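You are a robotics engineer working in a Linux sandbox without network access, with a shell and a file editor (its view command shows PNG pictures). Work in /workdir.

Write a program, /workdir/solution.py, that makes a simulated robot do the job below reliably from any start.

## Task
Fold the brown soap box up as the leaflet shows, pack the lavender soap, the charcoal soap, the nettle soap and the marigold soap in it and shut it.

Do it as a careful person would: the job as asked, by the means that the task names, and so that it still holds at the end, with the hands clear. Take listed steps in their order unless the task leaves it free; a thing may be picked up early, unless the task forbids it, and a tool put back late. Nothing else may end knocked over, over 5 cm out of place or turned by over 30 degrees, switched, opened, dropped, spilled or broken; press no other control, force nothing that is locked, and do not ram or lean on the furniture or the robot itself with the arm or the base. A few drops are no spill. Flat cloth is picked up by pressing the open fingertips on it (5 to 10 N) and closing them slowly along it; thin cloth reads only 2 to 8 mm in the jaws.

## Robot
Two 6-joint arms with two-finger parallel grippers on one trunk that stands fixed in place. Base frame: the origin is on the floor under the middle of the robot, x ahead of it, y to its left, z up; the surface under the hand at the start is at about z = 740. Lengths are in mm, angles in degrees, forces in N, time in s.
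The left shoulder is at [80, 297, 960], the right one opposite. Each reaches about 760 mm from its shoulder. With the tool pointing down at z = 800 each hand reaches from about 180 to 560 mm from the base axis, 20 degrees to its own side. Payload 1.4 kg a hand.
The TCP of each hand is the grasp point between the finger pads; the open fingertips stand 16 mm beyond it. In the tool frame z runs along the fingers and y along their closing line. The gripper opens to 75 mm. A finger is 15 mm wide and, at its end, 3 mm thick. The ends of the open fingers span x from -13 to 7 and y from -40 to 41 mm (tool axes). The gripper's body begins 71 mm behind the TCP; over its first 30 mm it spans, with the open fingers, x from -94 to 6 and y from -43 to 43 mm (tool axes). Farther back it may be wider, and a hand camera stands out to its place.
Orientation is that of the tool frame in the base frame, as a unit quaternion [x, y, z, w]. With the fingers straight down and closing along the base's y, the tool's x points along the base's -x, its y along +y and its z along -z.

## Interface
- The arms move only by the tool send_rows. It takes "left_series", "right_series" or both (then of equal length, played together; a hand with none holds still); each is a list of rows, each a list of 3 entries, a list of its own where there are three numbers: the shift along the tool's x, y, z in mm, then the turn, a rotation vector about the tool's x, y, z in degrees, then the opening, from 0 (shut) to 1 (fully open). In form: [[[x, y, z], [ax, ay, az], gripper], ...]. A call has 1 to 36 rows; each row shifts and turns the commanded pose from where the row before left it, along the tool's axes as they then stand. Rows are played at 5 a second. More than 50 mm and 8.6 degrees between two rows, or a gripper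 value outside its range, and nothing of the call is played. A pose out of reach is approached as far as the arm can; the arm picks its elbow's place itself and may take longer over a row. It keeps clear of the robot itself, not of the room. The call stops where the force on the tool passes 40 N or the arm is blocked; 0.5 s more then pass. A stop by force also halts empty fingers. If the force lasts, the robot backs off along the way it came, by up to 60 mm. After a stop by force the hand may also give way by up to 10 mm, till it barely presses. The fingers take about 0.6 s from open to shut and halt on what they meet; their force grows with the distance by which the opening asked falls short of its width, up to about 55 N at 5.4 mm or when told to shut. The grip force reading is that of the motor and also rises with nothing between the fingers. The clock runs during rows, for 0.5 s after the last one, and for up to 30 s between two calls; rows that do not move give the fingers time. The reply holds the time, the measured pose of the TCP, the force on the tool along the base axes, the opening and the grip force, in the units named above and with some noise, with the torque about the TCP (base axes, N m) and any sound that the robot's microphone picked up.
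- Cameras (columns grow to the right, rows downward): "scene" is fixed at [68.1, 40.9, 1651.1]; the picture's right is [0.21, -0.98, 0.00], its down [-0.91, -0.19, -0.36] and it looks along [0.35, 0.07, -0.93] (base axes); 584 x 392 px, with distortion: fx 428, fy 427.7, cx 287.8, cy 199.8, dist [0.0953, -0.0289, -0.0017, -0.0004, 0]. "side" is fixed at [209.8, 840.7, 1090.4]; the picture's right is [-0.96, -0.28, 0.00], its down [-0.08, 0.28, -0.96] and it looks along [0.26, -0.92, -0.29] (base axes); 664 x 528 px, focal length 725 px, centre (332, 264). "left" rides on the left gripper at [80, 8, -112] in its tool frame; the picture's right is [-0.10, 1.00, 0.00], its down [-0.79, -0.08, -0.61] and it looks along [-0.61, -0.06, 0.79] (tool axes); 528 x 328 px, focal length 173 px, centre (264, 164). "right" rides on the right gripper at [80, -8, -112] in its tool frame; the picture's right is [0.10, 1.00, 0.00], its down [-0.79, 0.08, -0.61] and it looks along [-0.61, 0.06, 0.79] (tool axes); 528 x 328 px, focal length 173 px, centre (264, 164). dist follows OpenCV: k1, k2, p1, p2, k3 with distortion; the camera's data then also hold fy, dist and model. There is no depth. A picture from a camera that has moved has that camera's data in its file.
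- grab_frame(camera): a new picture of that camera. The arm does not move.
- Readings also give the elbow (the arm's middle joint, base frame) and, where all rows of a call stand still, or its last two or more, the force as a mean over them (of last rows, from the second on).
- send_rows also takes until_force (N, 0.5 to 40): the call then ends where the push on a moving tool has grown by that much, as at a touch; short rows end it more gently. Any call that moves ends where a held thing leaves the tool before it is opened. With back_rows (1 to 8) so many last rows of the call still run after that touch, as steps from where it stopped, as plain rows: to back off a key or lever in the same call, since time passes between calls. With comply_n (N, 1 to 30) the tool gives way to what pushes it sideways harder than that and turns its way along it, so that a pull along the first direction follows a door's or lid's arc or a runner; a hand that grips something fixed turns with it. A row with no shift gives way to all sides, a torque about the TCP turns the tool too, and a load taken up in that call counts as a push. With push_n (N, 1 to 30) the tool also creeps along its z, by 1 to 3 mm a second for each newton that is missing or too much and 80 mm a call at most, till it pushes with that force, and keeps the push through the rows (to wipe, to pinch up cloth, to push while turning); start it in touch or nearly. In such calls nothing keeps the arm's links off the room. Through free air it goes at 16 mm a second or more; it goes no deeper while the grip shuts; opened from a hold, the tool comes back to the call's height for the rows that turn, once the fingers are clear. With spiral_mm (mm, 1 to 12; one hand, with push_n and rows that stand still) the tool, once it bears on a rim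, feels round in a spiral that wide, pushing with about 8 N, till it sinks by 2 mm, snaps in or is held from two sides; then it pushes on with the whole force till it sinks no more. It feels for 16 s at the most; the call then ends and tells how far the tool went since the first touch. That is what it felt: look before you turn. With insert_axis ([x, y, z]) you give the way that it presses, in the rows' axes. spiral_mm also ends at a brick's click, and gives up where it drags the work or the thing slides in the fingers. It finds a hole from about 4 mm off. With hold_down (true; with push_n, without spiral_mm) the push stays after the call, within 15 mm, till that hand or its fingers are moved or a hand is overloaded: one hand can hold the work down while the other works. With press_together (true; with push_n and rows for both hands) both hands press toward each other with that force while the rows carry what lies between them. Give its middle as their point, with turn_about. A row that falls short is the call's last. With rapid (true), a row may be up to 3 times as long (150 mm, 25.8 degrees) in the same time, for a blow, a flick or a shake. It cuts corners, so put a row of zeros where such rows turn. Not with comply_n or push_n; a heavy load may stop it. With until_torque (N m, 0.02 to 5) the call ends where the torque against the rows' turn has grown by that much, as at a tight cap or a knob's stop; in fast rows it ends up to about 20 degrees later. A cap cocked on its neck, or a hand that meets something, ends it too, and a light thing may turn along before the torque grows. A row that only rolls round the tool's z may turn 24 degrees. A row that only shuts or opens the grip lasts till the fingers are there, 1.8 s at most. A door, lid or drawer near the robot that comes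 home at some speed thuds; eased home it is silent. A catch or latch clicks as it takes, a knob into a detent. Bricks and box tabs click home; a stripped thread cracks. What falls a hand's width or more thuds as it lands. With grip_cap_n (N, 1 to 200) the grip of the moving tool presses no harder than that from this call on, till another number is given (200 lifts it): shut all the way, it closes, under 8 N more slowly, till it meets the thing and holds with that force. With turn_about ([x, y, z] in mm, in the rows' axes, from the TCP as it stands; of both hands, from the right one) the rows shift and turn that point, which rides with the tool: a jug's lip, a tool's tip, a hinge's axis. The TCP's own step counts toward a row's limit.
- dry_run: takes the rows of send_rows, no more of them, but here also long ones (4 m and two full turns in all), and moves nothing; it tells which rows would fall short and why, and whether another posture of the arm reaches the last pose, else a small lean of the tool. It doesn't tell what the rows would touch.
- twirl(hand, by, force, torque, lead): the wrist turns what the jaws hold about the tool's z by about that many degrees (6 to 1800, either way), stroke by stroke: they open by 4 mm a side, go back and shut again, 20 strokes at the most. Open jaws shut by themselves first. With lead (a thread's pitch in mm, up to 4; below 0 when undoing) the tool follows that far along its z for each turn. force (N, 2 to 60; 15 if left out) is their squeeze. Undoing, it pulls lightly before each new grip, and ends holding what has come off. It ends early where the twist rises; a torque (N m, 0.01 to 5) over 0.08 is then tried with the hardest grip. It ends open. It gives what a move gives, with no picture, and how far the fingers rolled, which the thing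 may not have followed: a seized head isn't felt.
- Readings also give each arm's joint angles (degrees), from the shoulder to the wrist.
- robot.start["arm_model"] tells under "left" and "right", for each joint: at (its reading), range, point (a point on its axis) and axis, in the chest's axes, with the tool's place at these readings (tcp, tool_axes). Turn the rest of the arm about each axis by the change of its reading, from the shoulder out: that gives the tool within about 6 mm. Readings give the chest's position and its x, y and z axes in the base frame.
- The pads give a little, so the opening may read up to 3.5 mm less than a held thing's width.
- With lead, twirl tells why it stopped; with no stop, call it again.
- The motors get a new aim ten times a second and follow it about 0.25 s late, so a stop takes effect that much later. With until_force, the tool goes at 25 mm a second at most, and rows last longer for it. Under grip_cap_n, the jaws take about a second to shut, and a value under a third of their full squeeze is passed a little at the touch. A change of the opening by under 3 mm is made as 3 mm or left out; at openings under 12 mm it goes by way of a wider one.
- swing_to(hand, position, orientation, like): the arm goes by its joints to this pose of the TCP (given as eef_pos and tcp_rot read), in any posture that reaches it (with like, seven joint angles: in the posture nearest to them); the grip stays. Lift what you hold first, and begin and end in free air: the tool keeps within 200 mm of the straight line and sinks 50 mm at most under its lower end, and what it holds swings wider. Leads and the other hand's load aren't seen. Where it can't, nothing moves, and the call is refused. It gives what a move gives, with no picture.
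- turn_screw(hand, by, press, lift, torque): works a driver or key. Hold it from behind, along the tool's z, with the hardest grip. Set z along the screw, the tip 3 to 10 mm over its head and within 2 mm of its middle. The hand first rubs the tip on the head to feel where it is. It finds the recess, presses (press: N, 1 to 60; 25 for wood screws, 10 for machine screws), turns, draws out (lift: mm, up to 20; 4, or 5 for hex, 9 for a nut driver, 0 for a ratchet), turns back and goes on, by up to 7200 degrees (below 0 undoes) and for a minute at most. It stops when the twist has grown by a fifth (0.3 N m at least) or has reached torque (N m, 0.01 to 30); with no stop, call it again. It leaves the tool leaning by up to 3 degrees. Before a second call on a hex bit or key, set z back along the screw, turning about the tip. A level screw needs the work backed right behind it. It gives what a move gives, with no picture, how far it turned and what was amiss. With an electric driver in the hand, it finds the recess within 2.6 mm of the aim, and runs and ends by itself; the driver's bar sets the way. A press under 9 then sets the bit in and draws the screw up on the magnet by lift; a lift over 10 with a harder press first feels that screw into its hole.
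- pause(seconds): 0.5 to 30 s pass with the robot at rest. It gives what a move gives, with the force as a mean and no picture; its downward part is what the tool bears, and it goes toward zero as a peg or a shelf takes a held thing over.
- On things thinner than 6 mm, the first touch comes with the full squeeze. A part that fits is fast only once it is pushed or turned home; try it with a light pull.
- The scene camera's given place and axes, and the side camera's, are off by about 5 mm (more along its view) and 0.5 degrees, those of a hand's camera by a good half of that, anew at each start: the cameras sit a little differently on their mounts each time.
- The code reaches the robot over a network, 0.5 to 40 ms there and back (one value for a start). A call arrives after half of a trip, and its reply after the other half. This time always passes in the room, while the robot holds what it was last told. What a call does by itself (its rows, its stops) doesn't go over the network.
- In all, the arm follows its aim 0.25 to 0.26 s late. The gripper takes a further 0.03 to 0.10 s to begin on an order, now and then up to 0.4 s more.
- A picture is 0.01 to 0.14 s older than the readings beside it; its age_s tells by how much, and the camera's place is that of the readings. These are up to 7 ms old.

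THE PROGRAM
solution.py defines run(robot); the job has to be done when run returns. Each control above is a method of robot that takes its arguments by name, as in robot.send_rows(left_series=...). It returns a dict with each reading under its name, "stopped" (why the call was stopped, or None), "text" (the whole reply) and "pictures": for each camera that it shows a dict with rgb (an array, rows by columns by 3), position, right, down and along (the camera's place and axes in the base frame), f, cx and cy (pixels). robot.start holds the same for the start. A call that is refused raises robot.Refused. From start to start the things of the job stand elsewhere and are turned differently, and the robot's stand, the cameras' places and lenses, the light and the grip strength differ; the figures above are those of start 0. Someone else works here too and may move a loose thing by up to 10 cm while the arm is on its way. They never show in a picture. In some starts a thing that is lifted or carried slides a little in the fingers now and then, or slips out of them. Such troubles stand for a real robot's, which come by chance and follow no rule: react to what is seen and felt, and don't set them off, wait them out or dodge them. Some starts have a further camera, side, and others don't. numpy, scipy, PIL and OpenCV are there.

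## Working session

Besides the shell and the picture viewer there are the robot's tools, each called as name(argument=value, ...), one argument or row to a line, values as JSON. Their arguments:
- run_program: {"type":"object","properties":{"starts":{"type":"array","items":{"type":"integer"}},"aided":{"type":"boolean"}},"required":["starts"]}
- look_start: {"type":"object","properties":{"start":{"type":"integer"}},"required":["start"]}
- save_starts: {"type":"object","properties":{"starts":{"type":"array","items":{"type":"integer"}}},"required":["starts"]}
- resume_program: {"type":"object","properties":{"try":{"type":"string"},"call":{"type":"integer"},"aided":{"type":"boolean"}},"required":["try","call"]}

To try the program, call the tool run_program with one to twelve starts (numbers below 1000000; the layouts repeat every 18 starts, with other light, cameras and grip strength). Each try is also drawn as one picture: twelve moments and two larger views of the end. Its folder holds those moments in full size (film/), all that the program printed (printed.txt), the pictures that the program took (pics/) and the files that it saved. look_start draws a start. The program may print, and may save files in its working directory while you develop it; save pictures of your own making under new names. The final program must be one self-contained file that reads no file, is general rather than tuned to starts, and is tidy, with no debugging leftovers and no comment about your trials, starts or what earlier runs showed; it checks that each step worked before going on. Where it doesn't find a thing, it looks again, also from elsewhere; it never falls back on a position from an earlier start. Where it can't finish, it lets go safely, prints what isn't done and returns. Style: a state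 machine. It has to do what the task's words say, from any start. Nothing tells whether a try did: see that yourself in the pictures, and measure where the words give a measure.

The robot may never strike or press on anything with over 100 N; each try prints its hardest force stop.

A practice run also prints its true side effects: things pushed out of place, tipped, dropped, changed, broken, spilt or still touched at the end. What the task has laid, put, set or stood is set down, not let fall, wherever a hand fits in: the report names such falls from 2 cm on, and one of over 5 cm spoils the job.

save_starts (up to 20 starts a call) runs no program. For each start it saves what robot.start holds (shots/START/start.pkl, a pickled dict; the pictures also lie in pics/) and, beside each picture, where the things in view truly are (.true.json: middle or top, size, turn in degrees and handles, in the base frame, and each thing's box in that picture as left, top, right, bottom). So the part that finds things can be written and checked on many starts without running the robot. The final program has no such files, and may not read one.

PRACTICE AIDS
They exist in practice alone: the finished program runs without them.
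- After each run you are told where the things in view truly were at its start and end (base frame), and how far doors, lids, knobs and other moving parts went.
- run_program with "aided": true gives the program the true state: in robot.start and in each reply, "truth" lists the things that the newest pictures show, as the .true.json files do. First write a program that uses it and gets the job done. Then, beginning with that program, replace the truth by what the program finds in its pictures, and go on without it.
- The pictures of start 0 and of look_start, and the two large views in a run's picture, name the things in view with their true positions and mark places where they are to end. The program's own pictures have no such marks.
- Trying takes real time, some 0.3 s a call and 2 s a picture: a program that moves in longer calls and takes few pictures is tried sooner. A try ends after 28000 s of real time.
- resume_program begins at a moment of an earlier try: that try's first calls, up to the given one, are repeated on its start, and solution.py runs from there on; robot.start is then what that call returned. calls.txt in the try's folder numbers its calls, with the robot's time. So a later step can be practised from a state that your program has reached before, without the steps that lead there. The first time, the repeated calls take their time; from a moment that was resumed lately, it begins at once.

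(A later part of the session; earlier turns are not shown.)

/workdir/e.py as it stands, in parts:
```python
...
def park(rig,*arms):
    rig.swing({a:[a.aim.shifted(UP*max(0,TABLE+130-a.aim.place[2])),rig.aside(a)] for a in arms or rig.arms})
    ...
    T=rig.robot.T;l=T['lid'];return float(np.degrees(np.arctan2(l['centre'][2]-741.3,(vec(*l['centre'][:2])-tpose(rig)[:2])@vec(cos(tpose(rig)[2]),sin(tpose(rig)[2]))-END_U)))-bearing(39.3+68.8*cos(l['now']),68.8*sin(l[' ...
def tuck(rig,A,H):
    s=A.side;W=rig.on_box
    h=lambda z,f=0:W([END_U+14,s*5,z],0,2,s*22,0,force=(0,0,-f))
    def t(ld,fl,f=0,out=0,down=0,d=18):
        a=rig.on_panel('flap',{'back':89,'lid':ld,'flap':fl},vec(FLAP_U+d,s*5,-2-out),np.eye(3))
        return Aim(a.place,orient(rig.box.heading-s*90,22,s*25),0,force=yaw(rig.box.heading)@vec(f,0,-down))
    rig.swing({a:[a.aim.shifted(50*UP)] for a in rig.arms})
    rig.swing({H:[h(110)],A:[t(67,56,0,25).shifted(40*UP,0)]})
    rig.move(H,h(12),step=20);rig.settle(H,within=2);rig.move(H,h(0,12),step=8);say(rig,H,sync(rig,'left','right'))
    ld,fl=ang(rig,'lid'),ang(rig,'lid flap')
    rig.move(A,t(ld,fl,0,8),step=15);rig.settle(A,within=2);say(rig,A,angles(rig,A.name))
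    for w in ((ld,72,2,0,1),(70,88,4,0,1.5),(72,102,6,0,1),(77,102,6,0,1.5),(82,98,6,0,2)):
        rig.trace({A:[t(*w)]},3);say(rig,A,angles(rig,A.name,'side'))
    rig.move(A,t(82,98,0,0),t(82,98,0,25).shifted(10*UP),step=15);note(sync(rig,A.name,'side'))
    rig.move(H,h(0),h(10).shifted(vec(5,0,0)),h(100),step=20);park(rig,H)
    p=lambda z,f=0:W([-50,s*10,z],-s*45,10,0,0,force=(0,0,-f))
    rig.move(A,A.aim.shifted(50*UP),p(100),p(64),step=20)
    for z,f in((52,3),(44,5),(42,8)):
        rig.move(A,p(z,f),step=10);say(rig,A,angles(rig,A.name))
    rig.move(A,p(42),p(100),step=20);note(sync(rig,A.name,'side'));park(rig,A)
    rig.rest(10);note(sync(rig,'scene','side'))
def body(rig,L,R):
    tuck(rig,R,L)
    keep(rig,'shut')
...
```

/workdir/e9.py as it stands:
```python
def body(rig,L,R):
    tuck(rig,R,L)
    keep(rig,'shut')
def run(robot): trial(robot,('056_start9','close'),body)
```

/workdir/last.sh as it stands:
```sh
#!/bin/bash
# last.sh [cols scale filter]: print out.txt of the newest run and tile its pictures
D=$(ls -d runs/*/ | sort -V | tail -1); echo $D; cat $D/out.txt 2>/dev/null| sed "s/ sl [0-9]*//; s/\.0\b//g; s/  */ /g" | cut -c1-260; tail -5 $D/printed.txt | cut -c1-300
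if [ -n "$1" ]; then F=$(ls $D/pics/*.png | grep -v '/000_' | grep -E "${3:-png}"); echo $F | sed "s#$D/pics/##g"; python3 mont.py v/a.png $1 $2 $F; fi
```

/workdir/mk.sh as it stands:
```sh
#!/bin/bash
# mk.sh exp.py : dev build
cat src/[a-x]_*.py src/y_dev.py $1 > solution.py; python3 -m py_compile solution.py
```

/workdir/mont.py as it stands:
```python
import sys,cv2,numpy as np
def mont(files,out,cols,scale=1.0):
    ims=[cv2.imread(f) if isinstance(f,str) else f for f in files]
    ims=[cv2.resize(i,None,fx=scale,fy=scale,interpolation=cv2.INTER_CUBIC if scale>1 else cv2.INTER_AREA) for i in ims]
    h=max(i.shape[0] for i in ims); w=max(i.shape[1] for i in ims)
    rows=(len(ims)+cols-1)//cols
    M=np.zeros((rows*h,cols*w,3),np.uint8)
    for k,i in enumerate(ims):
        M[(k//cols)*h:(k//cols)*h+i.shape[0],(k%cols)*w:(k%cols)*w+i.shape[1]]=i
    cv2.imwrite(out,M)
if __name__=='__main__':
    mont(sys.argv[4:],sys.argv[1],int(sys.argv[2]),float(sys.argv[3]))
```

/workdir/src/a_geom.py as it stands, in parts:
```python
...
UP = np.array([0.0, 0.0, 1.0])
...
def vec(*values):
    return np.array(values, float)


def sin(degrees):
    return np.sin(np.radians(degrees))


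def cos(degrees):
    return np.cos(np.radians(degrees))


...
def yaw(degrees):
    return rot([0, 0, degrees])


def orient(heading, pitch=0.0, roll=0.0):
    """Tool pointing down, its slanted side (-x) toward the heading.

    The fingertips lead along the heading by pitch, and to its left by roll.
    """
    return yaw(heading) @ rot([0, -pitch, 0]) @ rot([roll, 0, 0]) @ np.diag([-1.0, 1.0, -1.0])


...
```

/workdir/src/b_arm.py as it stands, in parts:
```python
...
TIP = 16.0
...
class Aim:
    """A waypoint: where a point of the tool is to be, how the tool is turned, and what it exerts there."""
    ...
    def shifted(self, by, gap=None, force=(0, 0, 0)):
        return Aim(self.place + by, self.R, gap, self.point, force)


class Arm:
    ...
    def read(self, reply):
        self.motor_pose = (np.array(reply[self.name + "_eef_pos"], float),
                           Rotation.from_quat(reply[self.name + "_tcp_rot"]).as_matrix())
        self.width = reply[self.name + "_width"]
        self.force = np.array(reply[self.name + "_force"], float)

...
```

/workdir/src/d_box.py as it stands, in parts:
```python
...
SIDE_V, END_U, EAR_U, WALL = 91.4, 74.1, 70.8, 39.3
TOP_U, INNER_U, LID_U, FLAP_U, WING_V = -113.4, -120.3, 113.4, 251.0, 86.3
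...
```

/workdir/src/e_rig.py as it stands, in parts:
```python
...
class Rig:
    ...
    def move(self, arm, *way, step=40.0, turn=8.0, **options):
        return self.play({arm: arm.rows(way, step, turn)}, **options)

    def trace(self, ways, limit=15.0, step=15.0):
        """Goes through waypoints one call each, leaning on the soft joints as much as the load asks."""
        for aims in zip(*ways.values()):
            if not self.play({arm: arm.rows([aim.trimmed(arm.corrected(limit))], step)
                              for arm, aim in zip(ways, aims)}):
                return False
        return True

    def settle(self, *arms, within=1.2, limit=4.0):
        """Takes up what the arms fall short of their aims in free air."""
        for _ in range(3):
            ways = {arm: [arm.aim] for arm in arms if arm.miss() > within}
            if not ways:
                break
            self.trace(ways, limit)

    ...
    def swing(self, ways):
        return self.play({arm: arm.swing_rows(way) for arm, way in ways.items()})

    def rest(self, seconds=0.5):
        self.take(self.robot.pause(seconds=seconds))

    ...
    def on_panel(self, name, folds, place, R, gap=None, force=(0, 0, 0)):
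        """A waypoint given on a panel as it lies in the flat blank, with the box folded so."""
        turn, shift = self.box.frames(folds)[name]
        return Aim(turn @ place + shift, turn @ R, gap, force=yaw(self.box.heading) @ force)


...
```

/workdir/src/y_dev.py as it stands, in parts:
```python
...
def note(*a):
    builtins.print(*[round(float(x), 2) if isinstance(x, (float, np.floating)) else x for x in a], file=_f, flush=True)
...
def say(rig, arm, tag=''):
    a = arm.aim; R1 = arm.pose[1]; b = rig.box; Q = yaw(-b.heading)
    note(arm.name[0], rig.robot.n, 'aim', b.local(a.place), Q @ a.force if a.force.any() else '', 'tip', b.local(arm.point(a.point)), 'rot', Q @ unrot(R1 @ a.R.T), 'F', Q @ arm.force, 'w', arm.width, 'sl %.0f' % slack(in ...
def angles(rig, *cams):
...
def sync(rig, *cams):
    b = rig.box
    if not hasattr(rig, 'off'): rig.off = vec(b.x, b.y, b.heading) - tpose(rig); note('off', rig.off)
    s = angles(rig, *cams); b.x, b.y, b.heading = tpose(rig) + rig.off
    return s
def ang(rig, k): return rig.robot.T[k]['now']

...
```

resume_program(
  try="056_start9",
  call=580,
  aided=true,
)

```text
start 9: the program ran to its end; ended at 660 s after 44 calls; force stops 0; side effects: none; picture: runs/059_start9/film.png
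truly, at the start (base frame, mm): brown soap box middle [374.0, 34.0, 741.0], turned -86.0 degrees; lavender soap middle [606.0, 240.0, 752.0], turned -57.0 degrees; brown soap box inside top [376.0, 34.0, 743.0], turned -86.0 degrees; charcoal soap middle [328.0, 259.0, 752.0], turned 31.0 degrees; nettle soap middle [359.0, -174.0, 752.0], turned 147.0 degrees; marigold soap middle [561.0, -206.0, 752.0], turned 85.0 degrees; brown soap box right front ear middle [287.0, -84.0, 741.0], turned to 0.0 degrees (shut 90.0, open 0.0); brown soap box right side middle [382.0, -77.0, 741.0], turned to 0.0 degrees (shut 90.0, open 0.0); brown soap box left front ear middle [271.0, 138.0, 741.0], turned to 0.0 degrees (shut 90.0, open 0.0); brown soap box front wall middle [280.0, 27.0, 741.0], turned to -0.0 degrees (shut 90.0, open 0.0); brown soap box wall top middle [258.0, 25.0, 741.0], turned to -0.0 degrees (shut 90.0, open 0.0); brown soap box left side middle [366.0, 145.0, 741.0], turned to 0.0 degrees (shut 90.0, open 0.0); brown soap box inner wall middle [235.0, 24.0, 741.0], turned to -0.0 degrees (shut 90.0, open 0.0); brown soap box right back ear middle [475.0, -70.0, 741.0], turned to 0.0 degrees (shut 90.0, open 0.0); brown soap box back wall middle [467.0, 41.0, 741.0], turned to -0.0 degrees (shut 90.0, open 0.0); brown soap box left back ear middle [459.0, 151.0, 741.0], turned to 0.0 degrees (shut 90.0, open 0.0)
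truly, at the end (base frame, mm): brown soap box inside top [370.0, 29.0, 743.0], turned -91.0 degrees; charcoal soap middle [345.0, 72.0, 755.0], turned -92.0 degrees; nettle soap middle [341.0, -12.0, 755.0], turned -92.0 degrees; gift crate middle [408.0, 450.0, 756.0], turned -90.0 degrees; brown soap box left lid wing middle [372.0, 116.0, 773.0], turned to 87.1 degrees (shut 90.0, open 0.0); brown soap box left side middle [369.0, 120.0, 761.0], turned to 89.8 degrees (shut 90.0, open 0.0); brown soap box right lid wing middle [369.0, -59.0, 773.0], turned to 87.1 degrees (shut 90.0, open 0.0); brown soap box right side middle [366.0, -63.0, 761.0], turned to 89.8 degrees (shut 90.0, open 0.0); brown soap box lid flap middle [294.0, 30.0, 785.0], turned to 46.3 degrees (shut 90.0, open 0.0); brown soap box wall top middle [297.0, 30.0, 781.0], turned to 84.4 degrees (shut 90.0, open 0.0); brown soap box lid middle [374.0, 28.0, 788.0], turned to 86.0 degrees (shut 90.0, open 0.0); brown soap box front wall middle [294.0, 30.0, 761.0], turned to 89.2 degrees (shut 90.0, open 0.0); brown soap box back wall middle [443.0, 27.0, 761.0], turned to 88.1 degrees (shut 90.0, open 0.0)
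truly, parts that move: brown soap box right front ear turns from 90 (shut) to 0 (open) degrees: 0 at the start, 0 to 89.5 on the way, 89.5 at the end; brown soap box right side turns from 90 (shut) to 0 (open) degrees: 0 at the start, 0 to 89.8 on the way, 89.8 at the end; brown soap box left front ear turns from 90 (shut) to 0 (open) degrees: 0 at the start, 0 to 0 on the way, 0 at the end; brown soap box front wall turns from 90 (shut) to 0 (open) degrees: -0 at the start, -0 to 89.3 on the way, 89.2 at the end; brown soap box wall top turns from 90 (shut) to 0 (open) degrees: -0 at the start, -0 to 84.4 on the way, 84.4 at the end; brown soap box left side turns from 90 (shut) to 0 (open) degrees: 0 at the start, 0 to 89.9 on the way, 89.8 at the end; brown soap box inner wall turns from 90 (shut) to 0 (open) degrees: -0 at the start, -0 to 94.5 on the way, 94.5 at the end; brown soap box right back ear turns from 90 (shut) to 0 (open) degrees: 0 at the start, 0 to 91.4 on the way, 91.4 at the end
```

```bash
cd /workdir; ./last.sh 4 0.6 side
```

```text
runs/059_start9/
l 587 aim [89.6 -7.5 0. ] [ 0. 0. -12.] tip [88.4 -1.9 2.2] rot [1.3 0.7 0.4] F [-4.1 2.1 13.2] w 0 [BW=87 FW=89 LLW=87 LS=90 L=76 LF=56 RLW=87 RS=90 WT=84 box=365,30,741/-2/0]
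r 590 aim [-79. -5. 73.6] tip [-78.5 -4.3 73.2] rot [ 0.4 -0.1 0. ] F [0.5 1.7 1.1] w 0 []
r 593 aim [-70.6 -5. 63.4] [ 2. 0. -1.] tip [-67.8 -5.5 63.6] rot [ 0.2 -0.5 -0.2] F [-3.4 -2.1 2. ] w 0 [IW=94 LF=80 RFE=90]
r 596 aim [-63.7 -5. 74.6] [ 4. 0. -1.5] tip [-61.8 -7.7 69.3] rot [-0.3 -0.3 -0.6] F [-1.9 0.2 -2.1] w 0 [BW=86 L=74 LF=83 box=368,29,741/-1/0]
r 599 aim [-60.8 -5. 67.9] [ 6. 0. -1.] tip [-55.4 -7.6 71.5] rot [-0.2 -1. -0.5] F [-3.4 -1.5 -0.7] w 0 [L=73 LF=96]
r 602 aim [-62.7 -5. 56. ] [ 6. 0. -1.5] tip [-55.3 -4.6 63.5] rot [ 0.2 -1.1 -0.5] F [-2.5 1.9 1.1] w 0 [LF=101]
r 605 aim [-64.7 -5. 44.2] [ 6. 0. -2.] tip [-60.6 -4.2 45.3] rot [ 0.2 -0.6 -0.5] F [-0.1 -0. 1.5] w 0 [L=74 LF=90]
[LF=63]
r 613 aim [-50. -10. 52.] [ 0. 0. -3.] tip [-51.8 -3. 58.5] rot [ 1.5 -0.7 0.7] F [0.5 0.8 3.5] w 0 [BW=89 L=85 LF=50]
r 615 aim [-50. -10. 44.] [ 0. 0. -5.] tip [-52.8 -3.5 52. ] rot [ 1.4 -0.2 0.2] F [-6.3 -4.8 6. ] w 0 [BW=90 L=86 LF=34 RBE=91]
r 617 aim [-50. -10. 42.] [ 0. 0. -8.] tip [-52.9 -3.4 49.7] rot [1. 0. 0.3] F [-2.1 -2.3 6. ] w 0 [L=88 LF=23]
[BW=88 L=86 LF=46]
[]
== keep shut call 624 t 660.3
658_side.png 661_side.png 664_side.png 667_side.png 670_side.png 673_side.png 685_side.png 690_side.png
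```

View /workdir/v/a.png

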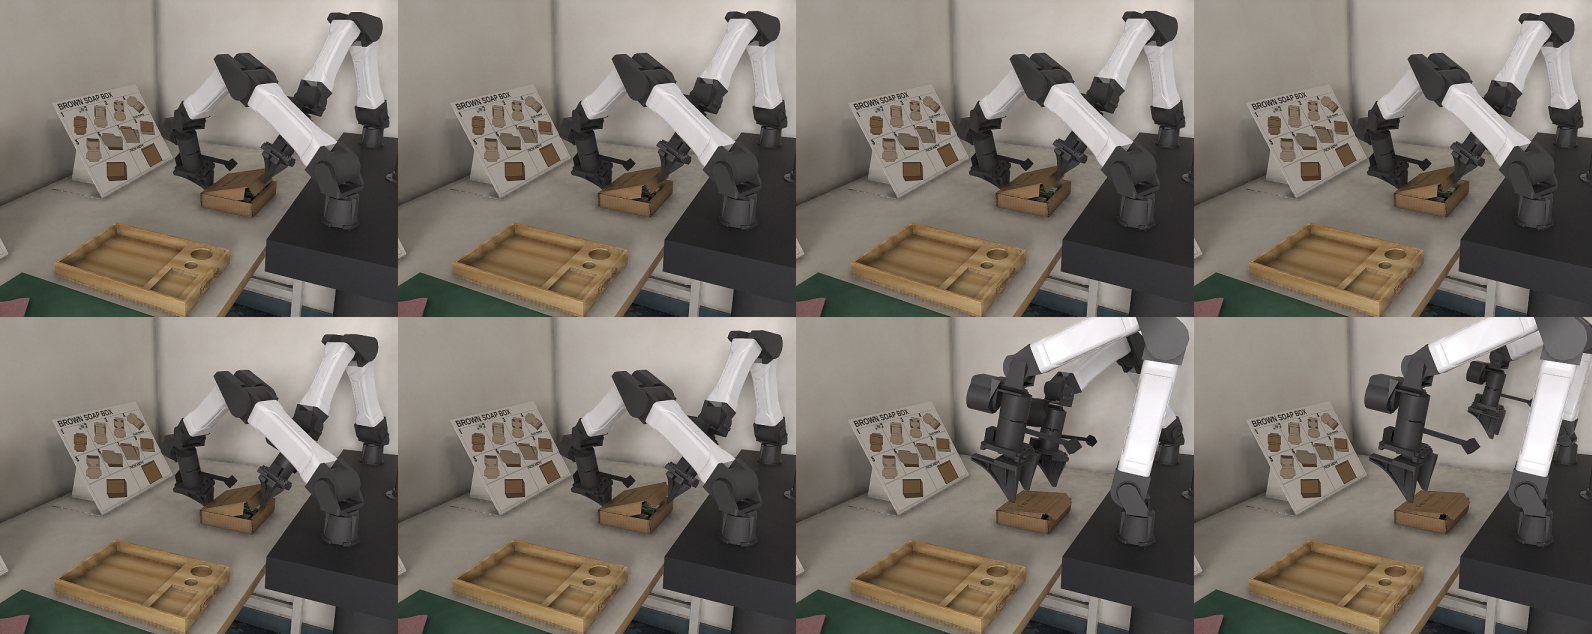

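```bash
cd /workdir; python3 - <<'E'
s=open('x4.py').read()
s=s[:s.index('def tuck(')]+'''def tuck(rig,A,H):
    s=A.side;W=rig.on_box
    def h(ld,f,r=45,up=0):
        return W(vec(END_U-r*sin(ld),-s*40,41.9+r*cos(ld)+up),0,8,s*25,0,force=(-0.3*f,0,-f))
    def t(ld,fl,f=0,out=0,down=0,d=18):
        a=rig.on_panel('flap',{'back':89,'lid':ld,'flap':fl},vec(FLAP_U+d,s*25,-2-out),np.eye(3))
        return Aim(a.place,orient(rig.box.heading-s*90,22,s*25),0,force=yaw(rig.box.heading)@vec(f,0,-down))
    rig.swing({a:[a.aim.shifted(50*UP)] for a in rig.arms})
    rig.swing({H:[h(70,0,45,60)],A:[t(67,56,0,25).shifted(40*UP,0)]});note(sync(rig,'left','right'))
    ld,fl=ang(rig,'lid'),ang(rig,'lid flap')
    rig.move(H,h(ld,0,45,6),step=15);rig.move(A,t(ld,fl,0,8),step=15);rig.settle(A,H,within=2);say(rig,A,angles(rig,A.name))
    rig.move(H,h(ld,2),step=8);say(rig,H,angles(rig,'side'))
    for w,f in (((ld,75,2),2),((74,92,3.5),3),((75,102,4.5),3),((80,100,4,0,1.5),7),((83,97,3,0,2,16),10)):
        rig.trace({A:[t(*w)],H:[h(w[0],f)]},3);say(rig,A,angles(rig,A.name,'side'));say(rig,H)
    rig.move(A,t(83,97,0,0),t(83,97,0,25).shifted(10*UP),step=15);note(sync(rig,A.name,'side'))
    rig.move(H,h(83,0),h(83,0,45,80),step=20);park(rig,H)
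    p=lambda z,f=0:W([-50,s*10,z],-s*45,10,0,0,force=(0,0,-f))
    rig.move(A,A.aim.shifted(50*UP),p(100),p(64),step=20)
    for z,f in((52,3),(44,5),(42,8)):
        rig.move(A,p(z,f),step=10);say(rig,A,angles(rig,A.name))
    rig.move(A,p(42),p(100),step=20);note(sync(rig,A.name,'side'));park(rig,A)
    rig.rest(10);note(sync(rig,'scene','side'))
'''
open('x4.py','w').write(s)
E
cat x1.py x4.py e9.py > e.py; ./mk.sh e.py
```

```text
(no output)
```

resume_program(
  try="056_start9",
  call=580,
  aided=true,
)

```text
start 9: the program ran to its end; ended at 659 s after 46 calls; force stops 0; side effects: none; picture: runs/060_start9/film.png
truly, at the start (base frame, mm): brown soap box middle [374.0, 34.0, 741.0], turned -86.0 degrees; lavender soap middle [606.0, 240.0, 752.0], turned -57.0 degrees; brown soap box inside top [376.0, 34.0, 743.0], turned -86.0 degrees; charcoal soap middle [328.0, 259.0, 752.0], turned 31.0 degrees; nettle soap middle [359.0, -174.0, 752.0], turned 147.0 degrees; marigold soap middle [561.0, -206.0, 752.0], turned 85.0 degrees; brown soap box right front ear middle [287.0, -84.0, 741.0], turned to 0.0 degrees (shut 90.0, open 0.0); brown soap box right side middle [382.0, -77.0, 741.0], turned to 0.0 degrees (shut 90.0, open 0.0); brown soap box left front ear middle [271.0, 138.0, 741.0], turned to 0.0 degrees (shut 90.0, open 0.0); brown soap box front wall middle [280.0, 27.0, 741.0], turned to -0.0 degrees (shut 90.0, open 0.0); brown soap box wall top middle [258.0, 25.0, 741.0], turned to -0.0 degrees (shut 90.0, open 0.0); brown soap box left side middle [366.0, 145.0, 741.0], turned to 0.0 degrees (shut 90.0, open 0.0); brown soap box inner wall middle [235.0, 24.0, 741.0], turned to -0.0 degrees (shut 90.0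, open 0.0); brown soap box right back ear middle [475.0, -70.0, 741.0], turned to 0.0 degrees (shut 90.0, open 0.0); brown soap box back wall middle [467.0, 41.0, 741.0], turned to -0.0 degrees (shut 90.0, open 0.0); brown soap box left back ear middle [459.0, 151.0, 741.0], turned to 0.0 degrees (shut 90.0, open 0.0)
truly, at the end (base frame, mm): brown soap box middle [365.0, 30.0, 741.0], turned -92.0 degrees; brown soap box inside top [366.0, 29.0, 743.0], turned -92.0 degrees; charcoal soap middle [343.0, 74.0, 755.0], turned -93.0 degrees; nettle soap middle [337.0, -10.0, 755.0], turned -93.0 degrees; gift crate middle [408.0, 450.0, 756.0], turned -90.0 degrees; brown soap box left lid wing middle [370.0, 117.0, 771.0], turned to 87.1 degrees (shut 90.0, open 0.0); brown soap box left side middle [368.0, 121.0, 761.0], turned to 89.8 degrees (shut 90.0, open 0.0); brown soap box right lid wing middle [364.0, -58.0, 771.0], turned to 87.1 degrees (shut 90.0, open 0.0); brown soap box right side middle [361.0, -62.0, 761.0], turned to 89.8 degrees (shut 90.0, open 0.0); brown soap box lid flap middle [288.0, 32.0, 782.0], turned to 32.3 degrees (shut 90.0, open 0.0); brown soap box wall top middle [294.0, 32.0, 781.0], turned to 84.4 degrees (shut 90.0, open 0.0); brown soap box front wall middle [290.0, 32.0, 761.0], turned to 89.3 degrees (shut 90.0, open 0.0); brown soap box lid middle [370.0, 29.0, 785.0], turned to 86.8 degrees (shut 90.0, open 0.0); brown soap box back wall middle [439.0, 27.0, 761.0], turned to 89.5 degrees (shut 90.0, open 0.0)
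truly, parts that move: brown soap box right front ear turns from 90 (shut) to 0 (open) degrees: 0 at the start, 0 to 89.5 on the way, 89.5 at the end; brown soap box right side turns from 90 (shut) to 0 (open) degrees: 0 at the start, 0 to 89.8 on the way, 89.8 at the end; brown soap box left front ear turns from 90 (shut) to 0 (open) degrees: 0 at the start, 0 to 0 on the way, 0 at the end; brown soap box front wall turns from 90 (shut) to 0 (open) degrees: -0 at the start, -0 to 89.3 on the way, 89.3 at the end; brown soap box wall top turns from 90 (shut) to 0 (open) degrees: -0 at the start, -0 to 84.4 on the way, 84.4 at the end; brown soap box left side turns from 90 (shut) to 0 (open) degrees: 0 at the start, 0 to 89.9 on the way, 89.8 at the end; brown soap box inner wall turns from 90 (shut) to 0 (open) degrees: -0 at the start, -0 to 94.5 on the way, 94.5 at the end; brown soap box right back ear turns from 90 (shut) to 0 (open) degrees: 0 at the start, 0 to 91.4 on the way, 91.4 at the end
```

```bash
cd /workdir; ./last.sh
```

```text
runs/060_start9/
[BW=87 FW=89 LLW=87 LS=90 L=76 LF=56 RLW=87 RS=90 WT=84 box=365,30,741/-2/0]
r 590 aim [-79. -25. 73.6] tip [-78.7 -25.3 73.1] rot [-0.1 -0.1 -0. ] F [-0.3 -0.4 0.5] w 0 [IW=94]
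l 592 aim [30.5 40. 52.9] [-0.6 0. -2. ] tip [32.9 40.5 59. ] rot [-0. -0.2 0.2] F [-0.1 0.4 5.4] w 0 [BW=88 L=77]
r 595 aim [-69.9 -25. 62.8] [2. 0. 0.] tip [-61.2 -24.6 68. ] rot [ 0.5 -1.7 -1.1] F [0.7 0.5 2.8] w 0 [BW=91 L=83 LF=55]
l 595 aim [30.5 40. 52.9] [-0.6 0. -2. ] tip [29.3 40.1 51.5] rot [0.3 0.7 0.1] F [-0.8 1. 4.7] w 0 
r 598 aim [-64.6 -25. 64.3] [3.5 0. 0. ] tip [-56.6 -25.4 67.2] rot [ 0.3 -1.5 -0.6] F [-3.4 -4.6 1.7] w 0 [RFE=90]
l 598 aim [30.8 40. 54.3] [-0.9 -0. -3. ] tip [29. 40.2 51.2] rot [0.2 0.5 0.1] F [-5.2 1.6 5.9] w 0 
r 601 aim [-62. -25. 60.8] [ 4.5 -0. 0. ] tip [-56.1 -24.4 64.5] rot [ 0.4 -1. -0.7] F [-1.2 -2. -0.3] w 0 [LF=54]
l 601 aim [30.6 40. 53.5] [-0.9 -0. -3. ] tip [29.3 40.2 51.6] rot [-0. 0.3 0. ] F [ 2.1 -1.2 3.8] w 0 
r 604 aim [-63.9 -25. 48.9] [ 4. 0. -1.5] tip [-59.3 -23.2 53.9] rot [ 0.3 -1.1 -0.2] F [-1.1 -4.3 3.5] w 0 [L=86 LF=32]
l 604 aim [29.8 40. 49.7] [-2.1 0. -7. ] tip [28.2 40.6 48.2] rot [0.1 0.3 0. ] F [4.6 0.1 7.8] w 0 
r 607 aim [-65.1 -25. 43.8] [ 3. 0. -2.] tip [-60.1 -22.9 50.4] rot [ 0.2 -1.4 -0.3] F [ 0.4 -2. 6.3] w 0 [L=87 LF=14]
l 607 aim [29.4 40. 47.4] [ -3. -0. -10.] tip [27.8 41.3 46.7] rot [ 0.2 0.2 -0.3] F [ 5.6 -1.5 8.8] w 0 
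[LF=13]
r 615 aim [-50. -10. 52.] [ 0. 0. -3.] tip [-48.9 -6.7 52.7] rot [ 0.6 -0.7 0.5] F [-1.8 -0.8 1.3] w 0 [BW=90 L=86 LF=34 RBE=91]
r 617 aim [-50. -10. 44.] [ 0. 0. -5.] tip [-49.5 -6.7 49.9] rot [ 0.6 -0.7 0.5] F [-2.5 -3.6 6.1] w 0 [L=87 LF=24]
r 619 aim [-50. -10. 42.] [ 0. 0. -8.] tip [-49.4 -7. 48.2] rot [ 0.8 -0.5 0.5] F [-1.7 -2.1 7.2] w 0 [L=88 LF=17]
[L=87 LF=32]
[]
== keep shut call 626 t 658.9
```

```bash
cd /workdir
python3 - <<'E'
s=open('x4.py').read()
s=s[:s.index('def tuck(')]+'''def tuck(rig,A,H):
    s=A.side;W=rig.on_box
    h=lambda z,f=0:W([END_U+14,s*15,z],0,2,s*22,0,force=(0,0,-f))
    def t(ld,fl,f=0,out=0,down=0,d=18,roll=14,gap=45):
        a=rig.on_panel('flap',{'back':89,'lid':ld,'flap':fl},vec(FLAP_U+d,s*15,-1-out),np.eye(3))
        return Aim(a.place,orient(rig.box.heading-s*90,20,s*roll),gap,(0,-s*gap/2,TIP),force=yaw(rig.box.heading)@vec(f,0,-down))
    rig.swing({a:[a.aim.shifted(50*UP)] for a in rig.arms})
    rig.swing({H:[h(110)],A:[t(67,56,0,25).shifted(40*UP,45)]})
    rig.move(H,h(12),step=20);rig.settle(H,within=2);rig.move(H,h(0,12),step=8);say(rig,H,sync(rig,'left','right'))
    ld,fl=ang(rig,'lid'),ang(rig,'lid flap')
    rig.move(A,t(ld,fl,0,8),step=15);rig.settle(A,within=2);say(rig,A,angles(rig,A.name))
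    for w in ((ld,72,2,0,0),(74,88,3,0,.5),(75,102,4.5,0,1),(79,102,4.5,0,3,18,11),(83,98,4,0,3,15,8)):
        rig.trace({A:[t(*w)]},3);say(rig,A,angles(rig,A.name,'side'))
    rig.move(A,t(83,98,0,0,0,15,8),t(83,98,0,6,0,15,8).shifted(35*UP),step=15);note(sync(rig,A.name,'side'))
    rig.move(H,h(0),h(10).shifted(vec(5,0,0)),h(100),step=20);park(rig,H)
    p=lambda z,f=0:W([-50,s*10,z],-s*45,10,0,0,force=(0,0,-f))
    rig.move(A,p(100),p(64),step=20)
    for z,f in((52,3),(44,5),(42,8),(42,12)):
        rig.move(A,p(z,f),step=10);say(rig,A,angles(rig,A.name))
    rig.move(A,p(42),p(100),step=20);note(sync(rig,A.name,'side'));park(rig,A)
    rig.rest(10);note(sync(rig,'scene','side'))
'''
open('x4.py','w').write(s)
E
cat x1.py x4.py e9.py > e.py; ./mk.sh e.py
```

```text
(no output)
```

resume_program(
  try="056_start9",
  call=580,
  aided=true,
)

```text
start 9: the program ran to its end; ended at 622 s after 3 calls; force stops 0; side effects: none; picture: runs/061_start9/film.png
truly, at the start (base frame, mm): brown soap box middle [374.0, 34.0, 741.0], turned -86.0 degrees; lavender soap middle [606.0, 240.0, 752.0], turned -57.0 degrees; brown soap box inside top [376.0, 34.0, 743.0], turned -86.0 degrees; charcoal soap middle [328.0, 259.0, 752.0], turned 31.0 degrees; nettle soap middle [359.0, -174.0, 752.0], turned 147.0 degrees; marigold soap middle [561.0, -206.0, 752.0], turned 85.0 degrees; brown soap box right front ear middle [287.0, -84.0, 741.0], turned to 0.0 degrees (shut 90.0, open 0.0); brown soap box right side middle [382.0, -77.0, 741.0], turned to 0.0 degrees (shut 90.0, open 0.0); brown soap box left front ear middle [271.0, 138.0, 741.0], turned to 0.0 degrees (shut 90.0, open 0.0); brown soap box front wall middle [280.0, 27.0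, 741.0], turned to -0.0 degrees (shut 90.0, open 0.0); brown soap box wall top middle [258.0, 25.0, 741.0], turned to -0.0 degrees (shut 90.0, open 0.0); brown soap box left side middle [366.0, 145.0, 741.0], turned to 0.0 degrees (shut 90.0, open 0.0); brown soap box inner wall middle [235.0, 24.0, 741.0], turned to -0.0 degrees (shut 90.0, open 0.0); brown soap box right back ear middle [475.0, -70.0, 741.0], turned to 0.0 degrees (shut 90.0, open 0.0); brown soap box back wall middle [467.0, 41.0, 741.0], turned to -0.0 degrees (shut 90.0, open 0.0); brown soap box left back ear middle [459.0, 151.0, 741.0], turned to 0.0 degrees (shut 90.0, open 0.0)
truly, at the end (base frame, mm): brown soap box middle [365.0, 30.0, 741.0], turned -92.0 degrees; brown soap box inside top [366.0, 30.0, 743.0], turned -92.0 degrees; charcoal soap middle [343.0, 74.0, 755.0], turned -93.0 degrees; nettle soap middle [337.0, -10.0, 755.0], turned -93.0 degrees; brown soap box back wall middle [440.0, 27.0, 761.0], turned to 87.1 degrees (shut 90.0, open 0.0); brown soap box lid middle [375.0, 29.0, 801.0], turned to 75.8 degrees (shut 90.0, open 0.0); brown soap box lid flap middle [297.0, 32.0, 812.0], turned to 55.7 degrees (shut 90.0, open 0.0); brown soap box right lid wing middle [365.0, -58.0, 788.0], turned to 87.0 degrees (shut 90.0, open 0.0); brown soap box wall top middle [294.0, 32.0, 781.0], turned to 84.4 degrees (shut 90.0, open 0.0); brown soap box left lid wing middle [371.0, 117.0, 788.0], turned to 87.1 degrees (shut 90.0, open 0.0); brown soap box right side middle [362.0, -62.0, 761.0], turned to 89.8 degrees (shut 90.0, open 0.0); brown soap box front wall middle [290.0, 32.0, 761.0], turned to 89.2 degrees (shut 90.0, open 0.0); brown soap box left side middle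 [368.0, 121.0, 761.0], turned to 89.9 degrees (shut 90.0, open 0.0); box leaflet middle [816.0, -13.0, 873.0], turned -89.0 degrees; gift crate middle [408.0, 450.0, 756.0], turned -90.0 degrees
truly, parts that move: brown soap box right front ear turns from 90 (shut) to 0 (open) degrees: 0 at the start, 0 to 0 on the way, 0 at the end; brown soap box right side turns from 90 (shut) to 0 (open) degrees: 0 at the start, 0 to 89.8 on the way, 89.8 at the end; brown soap box left front ear turns from 90 (shut) to 0 (open) degrees: 0 at the start, 0 to 0 on the way, 0 at the end; brown soap box front wall turns from 90 (shut) to 0 (open) degrees: -0 at the start, -0 to 89.2 on the way, 89.2 at the end; brown soap box wall top turns from 90 (shut) to 0 (open) degrees: -0 at the start, -0 to 84.4 on the way, 84.4 at the end; brown soap box left side turns from 90 (shut) to 0 (open) degrees: 0 at the start, 0 to 89.9 on the way, 89.9 at the end; brown soap box inner wall turns from 90 (shut) to 0 (open) degrees: -0 at the start, -0 to -0 on the way, -0 at the end; brown soap box right back ear turns from 90 (shut) to 0 (open) degrees: 0 at the start, 0 to 0 on the way, 0 at the end
```

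```bash
cd /workdir; ./last.sh
```

```text
runs/061_start9/
 ! 583 None ['left hand out of reach, approached as far as the arm can: row 2 (row 2: the arm would meet the other arm; short by 17 mm and 1 degrees)']
ABORT 
```

```bash
cd /workdir; sed -i 's/h=lambda z,f=0:W(\[END_U+14,s\*15,z\],0,2,s\*22,0,force=(0,0,-f))/h=lambda z,f=0:W([END_U+17,s*10,z],s*50,14,s*12,0,force=(0,0,-f))/' x4.py; grep -n "END_U+17" x4.py; cat x1.py x4.py e9.py > e.py; ./mk.sh e.py
```

```text
99:    h=lambda z,f=0:W([END_U+17,s*10,z],s*50,14,s*12,0,force=(0,0,-f))
```

resume_program(
  try="056_start9",
  call=580,
  aided=true,
)

```text
start 9: the program ran to its end; ended at 621 s after 2 calls; force stops 0; side effects: none; picture: runs/062_start9/film.png
truly, at the start (base frame, mm): brown soap box middle [374.0, 34.0, 741.0], turned -86.0 degrees; lavender soap middle [606.0, 240.0, 752.0], turned -57.0 degrees; brown soap box inside top [376.0, 34.0, 743.0], turned -86.0 degrees; charcoal soap middle [328.0, 259.0, 752.0], turned 31.0 degrees; nettle soap middle [359.0, -174.0, 752.0], turned 147.0 degrees; marigold soap middle [561.0, -206.0, 752.0], turned 85.0 degrees; brown soap box right front ear middle [287.0, -84.0, 741.0], turned to 0.0 degrees (shut 90.0, open 0.0); brown soap box right side middle [382.0, -77.0, 741.0], turned to 0.0 degrees (shut 90.0, open 0.0); brown soap box left front ear middle [271.0, 138.0, 741.0], turned to 0.0 degrees (shut 90.0, open 0.0); brown soap box front wall middle [280.0, 27.0, 741.0], turned to -0.0 degrees (shut 90.0, open 0.0); brown soap box wall top middle [258.0, 25.0, 741.0], turned to -0.0 degrees (shut 90.0, open 0.0); brown soap box left side middle [366.0, 145.0, 741.0], turned to 0.0 degrees (shut 90.0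, open 0.0); brown soap box inner wall middle [235.0, 24.0, 741.0], turned to -0.0 degrees (shut 90.0, open 0.0); brown soap box right back ear middle [475.0, -70.0, 741.0], turned to 0.0 degrees (shut 90.0, open 0.0); brown soap box back wall middle [467.0, 41.0, 741.0], turned to -0.0 degrees (shut 90.0, open 0.0); brown soap box left back ear middle [459.0, 151.0, 741.0], turned to 0.0 degrees (shut 90.0, open 0.0)
truly, at the end (base frame, mm): brown soap box middle [365.0, 30.0, 741.0], turned -92.0 degrees; brown soap box inside top [366.0, 30.0, 743.0], turned -92.0 degrees; charcoal soap middle [343.0, 74.0, 755.0], turned -93.0 degrees; nettle soap middle [337.0, -10.0, 755.0], turned -93.0 degrees; brown soap box lid middle [375.0, 29.0, 801.0], turned to 75.8 degrees (shut 90.0, open 0.0); brown soap box back wall middle [440.0, 27.0, 761.0], turned to 87.1 degrees (shut 90.0, open 0.0); brown soap box lid flap middle [297.0, 32.0, 812.0], turned to 55.7 degrees (shut 90.0, open 0.0); brown soap box wall top middle [294.0, 32.0, 781.0], turned to 84.4 degrees (shut 90.0, open 0.0); brown soap box right lid wing middle [365.0, -58.0, 788.0], turned to 87.0 degrees (shut 90.0, open 0.0); brown soap box left lid wing middle [371.0, 117.0, 788.0], turned to 87.1 degrees (shut 90.0, open 0.0); brown soap box front wall middle [290.0, 32.0, 761.0], turned to 89.2 degrees (shut 90.0, open 0.0); brown soap box right side middle [362.0, -62.0, 761.0], turned to 89.8 degrees (shut 90.0, open 0.0); brown soap box left side middle [368.0, 121.0, 761.0], turned to 89.9 degrees (shut 90.0, open 0.0); box leaflet middle [816.0, -13.0, 873.0], turned -89.0 degrees; gift crate middle [408.0, 450.0, 756.0], turned -90.0 degrees
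truly, parts that move: brown soap box right front ear turns from 90 (shut) to 0 (open) degrees: 0 at the start, 0 to 0 on the way, 0 at the end; brown soap box right side turns from 90 (shut) to 0 (open) degrees: 0 at the start, 0 to 89.8 on the way, 89.8 at the end; brown soap box left front ear turns from 90 (shut) to 0 (open) degrees: 0 at the start, 0 to 0 on the way, 0 at the end; brown soap box front wall turns from 90 (shut) to 0 (open) degrees: -0 at the start, -0 to 89.2 on the way, 89.2 at the end; brown soap box wall top turns from 90 (shut) to 0 (open) degrees: -0 at the start, -0 to 84.4 on the way, 84.4 at the end; brown soap box left side turns from 90 (shut) to 0 (open) degrees: 0 at the start, 0 to 89.9 on the way, 89.9 at the end; brown soap box inner wall turns from 90 (shut) to 0 (open) degrees: -0 at the start, -0 to -0 on the way, -0 at the end; brown soap box right back ear turns from 90 (shut) to 0 (open) degrees: 0 at the start, 0 to 0 on the way, 0 at the end
```

```bash
cd /workdir; ./last.sh
```

```text
runs/062_start9/
 ! 582 None ['right hand out of reach, approached as far as the arm can: row 11 (row 11: the arm would meet the other arm; short by 4 mm and 2 degrees)']
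ABORT 
```

```bash
cd /workdir; python3 - <<'E'
s=open('x4.py').read()
s=s.replace("W([END_U+17,s*10,z],s*50,14,s*12,0,","W([END_U+14,s*25,z],0,2,s*25,0,").replace("vec(FLAP_U+d,s*15,-1-out)","vec(FLAP_U+d,s*42,-1-out)").replace("s*90,20,s*roll)","s*90,30,s*roll)")
s=s.replace("rig.swing({H:[h(110)],A:[t(67,56,0,25).shifted(40*UP,45)]})","rig.swing({H:[h(110)]})").replace("rig.move(A,t(ld,fl,0,8),step=15)","rig.swing({A:[t(ld,fl,0,12).shifted(40*UP,45)]});rig.move(A,t(ld,fl,0,8),step=15)")
s=s.replace("rig.swing({a:[a.aim.shifted(50*UP)] for a in rig.arms})\n    rig.swing({H:[h(110)]})","rig.swing({a:[a.aim.shifted(50*UP)] for a in rig.arms});park(rig,A)\n    rig.swing({H:[h(110)]})")
s=s.replace("rig.move(H,h(0),h(10).shifted(vec(5,0,0)),h(100),step=20);park(rig,H)","park(rig,A);rig.move(H,h(0),h(10).shifted(vec(5,0,0)),h(100),step=20);park(rig,H)").replace("rig.move(A,p(100),p(64),step=20)","rig.swing({A:[p(110)]});rig.move(A,p(64),step=20)")
open('x4.py','w').write(s)
E
cat x1.py x4.py e9.py > e.py; ./mk.sh e.py
```

```text
(no output)
```

resume_program(
  try="056_start9",
  call=580,
  aided=true,
)

```text
start 9: the program ran to its end; ended at 671 s after 52 calls; force stops 0; side effects: none; picture: runs/063_start9/film.png
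truly, at the start (base frame, mm): brown soap box middle [374.0, 34.0, 741.0], turned -86.0 degrees; lavender soap middle [606.0, 240.0, 752.0], turned -57.0 degrees; brown soap box inside top [376.0, 34.0, 743.0], turned -86.0 degrees; charcoal soap middle [328.0, 259.0, 752.0], turned 31.0 degrees; nettle soap middle [359.0, -174.0, 752.0], turned 147.0 degrees; marigold soap middle [561.0, -206.0, 752.0], turned 85.0 degrees; brown soap box right front ear middle [287.0, -84.0, 741.0], turned to 0.0 degrees (shut 90.0, open 0.0); brown soap box right side middle [382.0, -77.0, 741.0], turned to 0.0 degrees (shut 90.0, open 0.0); brown soap box left front ear middle [271.0, 138.0, 741.0], turned to 0.0 degrees (shut 90.0, open 0.0); brown soap box front wall middle [280.0, 27.0, 741.0], turned to -0.0 degrees (shut 90.0, open 0.0); brown soap box wall top middle [258.0, 25.0, 741.0], turned to -0.0 degrees (shut 90.0, open 0.0); brown soap box left side middle [366.0, 145.0, 741.0], turned to 0.0 degrees (shut 90.0, open 0.0); brown soap box inner wall middle [235.0, 24.0, 741.0], turned to -0.0 degrees (shut 90.0, open 0.0); brown soap box right back ear middle [475.0, -70.0, 741.0], turned to 0.0 degrees (shut 90.0, open 0.0); brown soap box back wall middle [467.0, 41.0, 741.0], turned to -0.0 degrees (shut 90.0, open 0.0); brown soap box left back ear middle [459.0, 151.0, 741.0], turned to 0.0 degrees (shut 90.0, open 0.0)
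truly, at the end (base frame, mm): brown soap box inside top [369.0, 30.0, 743.0], turned -91.0 degrees; charcoal soap middle [346.0, 74.0, 755.0], turned -93.0 degrees; nettle soap middle [341.0, -10.0, 755.0], turned -93.0 degrees; gift crate middle [408.0, 450.0, 756.0], turned -90.0 degrees; brown soap box left lid wing middle [374.0, 118.0, 771.0], turned to 87.1 degrees (shut 90.0, open 0.0); brown soap box left side middle [370.0, 122.0, 761.0], turned to 89.8 degrees (shut 90.0, open 0.0); brown soap box right lid wing middle [369.0, -58.0, 771.0], turned to 87.1 degrees (shut 90.0, open 0.0); brown soap box right side middle [365.0, -61.0, 761.0], turned to 89.8 degrees (shut 90.0, open 0.0); brown soap box lid flap middle [293.0, 32.0, 783.0], turned to 30.5 degrees (shut 90.0, open 0.0); brown soap box wall top middle [297.0, 32.0, 781.0], turned to 84.4 degrees (shut 90.0, open 0.0); brown soap box front wall middle [293.0, 32.0, 761.0], turned to 89.2 degrees (shut 90.0, open 0.0); brown soap box lid middle [375.0, 30.0, 785.0], turned to 89.4 degrees (shut 90.0, open 0.0); brown soap box back wall middle [443.0, 28.0, 761.0], turned to 86.6 degrees (shut 90.0, open 0.0)
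truly, parts that move: brown soap box right front ear turns from 90 (shut) to 0 (open) degrees: 0 at the start, 0 to 89.5 on the way, 89.5 at the end; brown soap box right side turns from 90 (shut) to 0 (open) degrees: 0 at the start, 0 to 89.8 on the way, 89.8 at the end; brown soap box left front ear turns from 90 (shut) to 0 (open) degrees: 0 at the start, 0 to 0 on the way, 0 at the end; brown soap box front wall turns from 90 (shut) to 0 (open) degrees: -0 at the start, -0 to 89.3 on the way, 89.2 at the end; brown soap box wall top turns from 90 (shut) to 0 (open) degrees: -0 at the start, -0 to 84.4 on the way, 84.4 at the end; brown soap box left side turns from 90 (shut) to 0 (open) degrees: 0 at the start, 0 to 89.9 on the way, 89.8 at the end; brown soap box inner wall turns from 90 (shut) to 0 (open) degrees: -0 at the start, -0 to 94.5 on the way, 94.5 at the end; brown soap box right back ear turns from 90 (shut) to 0 (open) degrees: 0 at the start, 0 to 91.4 on the way, 90.8 at the end
```

```bash
cd /workdir; ./last.sh
```

```text
runs/063_start9/
l 590 aim [ 88.6 -27.5 0. ] [ 0. 0. -12.] tip [ 88. -22.8 2.1] rot [0.9 0.3 0.3] F [-1.8 1.3 14.8] w 0 [BW=87 FW=89 LLW=87 LS=90 L=76 LF=56 RLW=87 RS=90 WT=84 box=365,30,741/-2/0]
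r 594 aim [-78.4 -42. 72.8] tip [-79.1 -41.1 71.6] rot [ 0.3 -0.1 0.2] F [-3.3 -5.8 1. ] w 44.5 [IW=94 RFE=90]
r 597 aim [-69.8 -42. 62.9] [2. 0. 0.] tip [-65.9 -41.3 67.7] rot [ 0.4 -0.2 -0.4] F [-1.7 2. 1.7] w 44.5 [BW=86 L=77 LF=68 box=368,30,741/-2/0]
r 600 aim [-64.8 -42. 64.6] [ 3. 0. -0.5] tip [-62.7 -41.5 64.9] rot [-0. -0.8 -0.2] F [-4.7 -1.5 1.5] w 44.5 [L=78 LF=76]
r 603 aim [-61. -42. 60.7] [ 4.5 -0. -1. ] tip [-59.1 -41.8 61.2] rot [ 0.2 -0.5 -0.2] F [-5.3 -3.6 1.4] w 44.8 [L=80 LF=85 box=368,30,741/-1/0]
r 606 aim [-62.1 -42. 51.2] [ 4.5 -0. -3. ] tip [-59.1 -42. 59.7] rot [ 0.1 -1.1 -0.5] F [-7.6 -4. 13.7] w 44.8 []
r 609 aim [-63.8 -42. 44.7] [ 4. 0. -3.] tip [-58.7 -42.3 60.5] rot [ 0.7 -1.3 -1. ] F [-10.5 -7.6 17.4] w 44.5 [L=81]
[LF=63]
r 619 aim [-50. -10. 52.] [ 0. 0. -3.] tip [-50.6 -2.1 58.4] rot [ 1.6 -0.5 0.3] F [-1.7 -1.4 3.5] w 0 [BW=88 L=86 LF=48 RBE=91]
r 621 aim [-50. -10. 44.] [ 0. 0. -5.] tip [-51.1 -2.2 52.6] rot [ 1.7 -0.4 0.4] F [-0.4 1.6 6.3] w 0 [BW=89 L=88 LF=33]
r 623 aim [-50. -10. 42.] [ 0. 0. -8.] tip [-51.6 -2.7 48.5] rot [ 1.5 -0.2 0.4] F [-3.6 -3.1 7.5] w 0 [BW=88 L=89 LF=16]
r 625 aim [-50. -10. 42.] [ 0. 0. -12.] tip [-51.5 -2.8 46.7] rot [ 1.4 -0.1 0.3] F [ 0.1 -0.4 11.3] w 0 [L=90 LF=7]
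[BW=87 L=89 LF=30]
[]
== keep shut call 632 t 670.5
```

```bash
cd /workdir; python3 - <<'E'
s=open('x4.py').read()
a=s.index("    def t(ld,fl,f=0");b=s.index("    rig.swing({a:[a.aim.shifted(50*UP)]")
s=s[:a]+"    t=lambda u,z,roll,f=0,down=0:W([u,s*42,z],-s*90,28,s*roll,75,(0,-s*37.5,TIP),(f,0,-down))\n"+s[b:]
a=s.index("    ld,fl=ang(rig,'lid'),ang(rig,'lid flap')");b=s.index("    park(rig,A);rig.move(H,h(0)")
s=s[:a]+'''    rig.swing({A:[t(-93,95,21)]});rig.move(A,t(-93,49,21),step=15);rig.settle(A,within=2);say(rig,A,angles(rig,A.name))
    for w in ((-76,49,21,2),(-66,49,21,3),(-56,49,21,4),(-56,47,12,4,2),(-57,45,4,4,5),(-58,44,0,3,7)):
        rig.trace({A:[t(*w)]},3);say(rig,A,angles(rig,A.name,'side'))
    rig.move(A,t(-58,44,0),t(-66,50,5),t(-70,90,10),step=15);note(sync(rig,A.name,'side'))
'''+s[b:]
open('x4.py','w').write(s)
E
cat x1.py x4.py e9.py > e.py; ./mk.sh e.py
```

```text
(no output)
```

resume_program(
  try="056_start9",
  call=580,
  aided=true,
)

```text
start 9: the program ran to its end; ended at 674 s after 57 calls; force stops 0; side effects: none; picture: runs/064_start9/film.png
truly, at the start (base frame, mm): brown soap box middle [374.0, 34.0, 741.0], turned -86.0 degrees; lavender soap middle [606.0, 240.0, 752.0], turned -57.0 degrees; brown soap box inside top [376.0, 34.0, 743.0], turned -86.0 degrees; charcoal soap middle [328.0, 259.0, 752.0], turned 31.0 degrees; nettle soap middle [359.0, -174.0, 752.0], turned 147.0 degrees; marigold soap middle [561.0, -206.0, 752.0], turned 85.0 degrees; brown soap box right front ear middle [287.0, -84.0, 741.0], turned to 0.0 degrees (shut 90.0, open 0.0); brown soap box right side middle [382.0, -77.0, 741.0], turned to 0.0 degrees (shut 90.0, open 0.0); brown soap box left front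 ear middle [271.0, 138.0, 741.0], turned to 0.0 degrees (shut 90.0, open 0.0); brown soap box front wall middle [280.0, 27.0, 741.0], turned to -0.0 degrees (shut 90.0, open 0.0); brown soap box wall top middle [258.0, 25.0, 741.0], turned to -0.0 degrees (shut 90.0, open 0.0); brown soap box left side middle [366.0, 145.0, 741.0], turned to 0.0 degrees (shut 90.0, open 0.0); brown soap box inner wall middle [235.0, 24.0, 741.0], turned to -0.0 degrees (shut 90.0, open 0.0); brown soap box right back ear middle [475.0, -70.0, 741.0], turned to 0.0 degrees (shut 90.0, open 0.0); brown soap box back wall middle [467.0, 41.0, 741.0], turned to -0.0 degrees (shut 90.0, open 0.0); brown soap box left back ear middle [459.0, 151.0, 741.0], turned to 0.0 degrees (shut 90.0, open 0.0)
truly, at the end (base frame, mm): brown soap box middle [387.0, 31.0, 741.0], turned -95.0 degrees; charcoal soap middle [366.0, 77.0, 755.0], turned -96.0 degrees; nettle soap middle [356.0, -8.0, 755.0], turned -96.0 degrees; gift crate middle [408.0, 450.0, 756.0], turned -90.0 degrees; brown soap box left lid wing middle [398.0, 118.0, 781.0], turned to 87.1 degrees (shut 90.0, open 0.0); brown soap box left side middle [394.0, 122.0, 761.0], turned to 89.8 degrees (shut 90.0, open 0.0); brown soap box lid flap middle [321.0, 37.0, 797.0], turned to 68.4 degrees (shut 90.0, open 0.0); brown soap box right lid wing middle [384.0, -57.0, 781.0], turned to 87.0 degrees (shut 90.0, open 0.0); brown soap box wall top middle [316.0, 37.0, 781.0], turned to 84.4 degrees (shut 90.0, open 0.0); brown soap box right side middle [379.0, -60.0, 761.0], turned to 89.7 degrees (shut 90.0, open 0.0); brown soap box front wall middle [313.0, 37.0, 761.0], turned to 89.2 degrees (shut 90.0, open 0.0); brown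 soap box lid middle [396.0, 30.0, 795.0], turned to 82.4 degrees (shut 90.0, open 0.0); brown soap box back wall middle [462.0, 25.0, 761.0], turned to 85.3 degrees (shut 90.0, open 0.0)
truly, parts that move: brown soap box right front ear turns from 90 (shut) to 0 (open) degrees: 0 at the start, 0 to 89.5 on the way, 89.5 at the end; brown soap box right side turns from 90 (shut) to 0 (open) degrees: 0 at the start, 0 to 89.8 on the way, 89.7 at the end; brown soap box left front ear turns from 90 (shut) to 0 (open) degrees: 0 at the start, 0 to 0 on the way, 0 at the end; brown soap box front wall turns from 90 (shut) to 0 (open) degrees: -0 at the start, -0 to 89.2 on the way, 89.2 at the end; brown soap box wall top turns from 90 (shut) to 0 (open) degrees: -0 at the start, -0 to 84.4 on the way, 84.4 at the end; brown soap box left side turns from 90 (shut) to 0 (open) degrees: 0 at the start, 0 to 89.9 on the way, 89.8 at the end; brown soap box inner wall turns from 90 (shut) to 0 (open) degrees: -0 at the start, -0 to 94.5 on the way, 94.5 at the end; brown soap box right back ear turns from 90 (shut) to 0 (open) degrees: 0 at the start, 0 to 89.1 on the way, 89.1 at the end
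```

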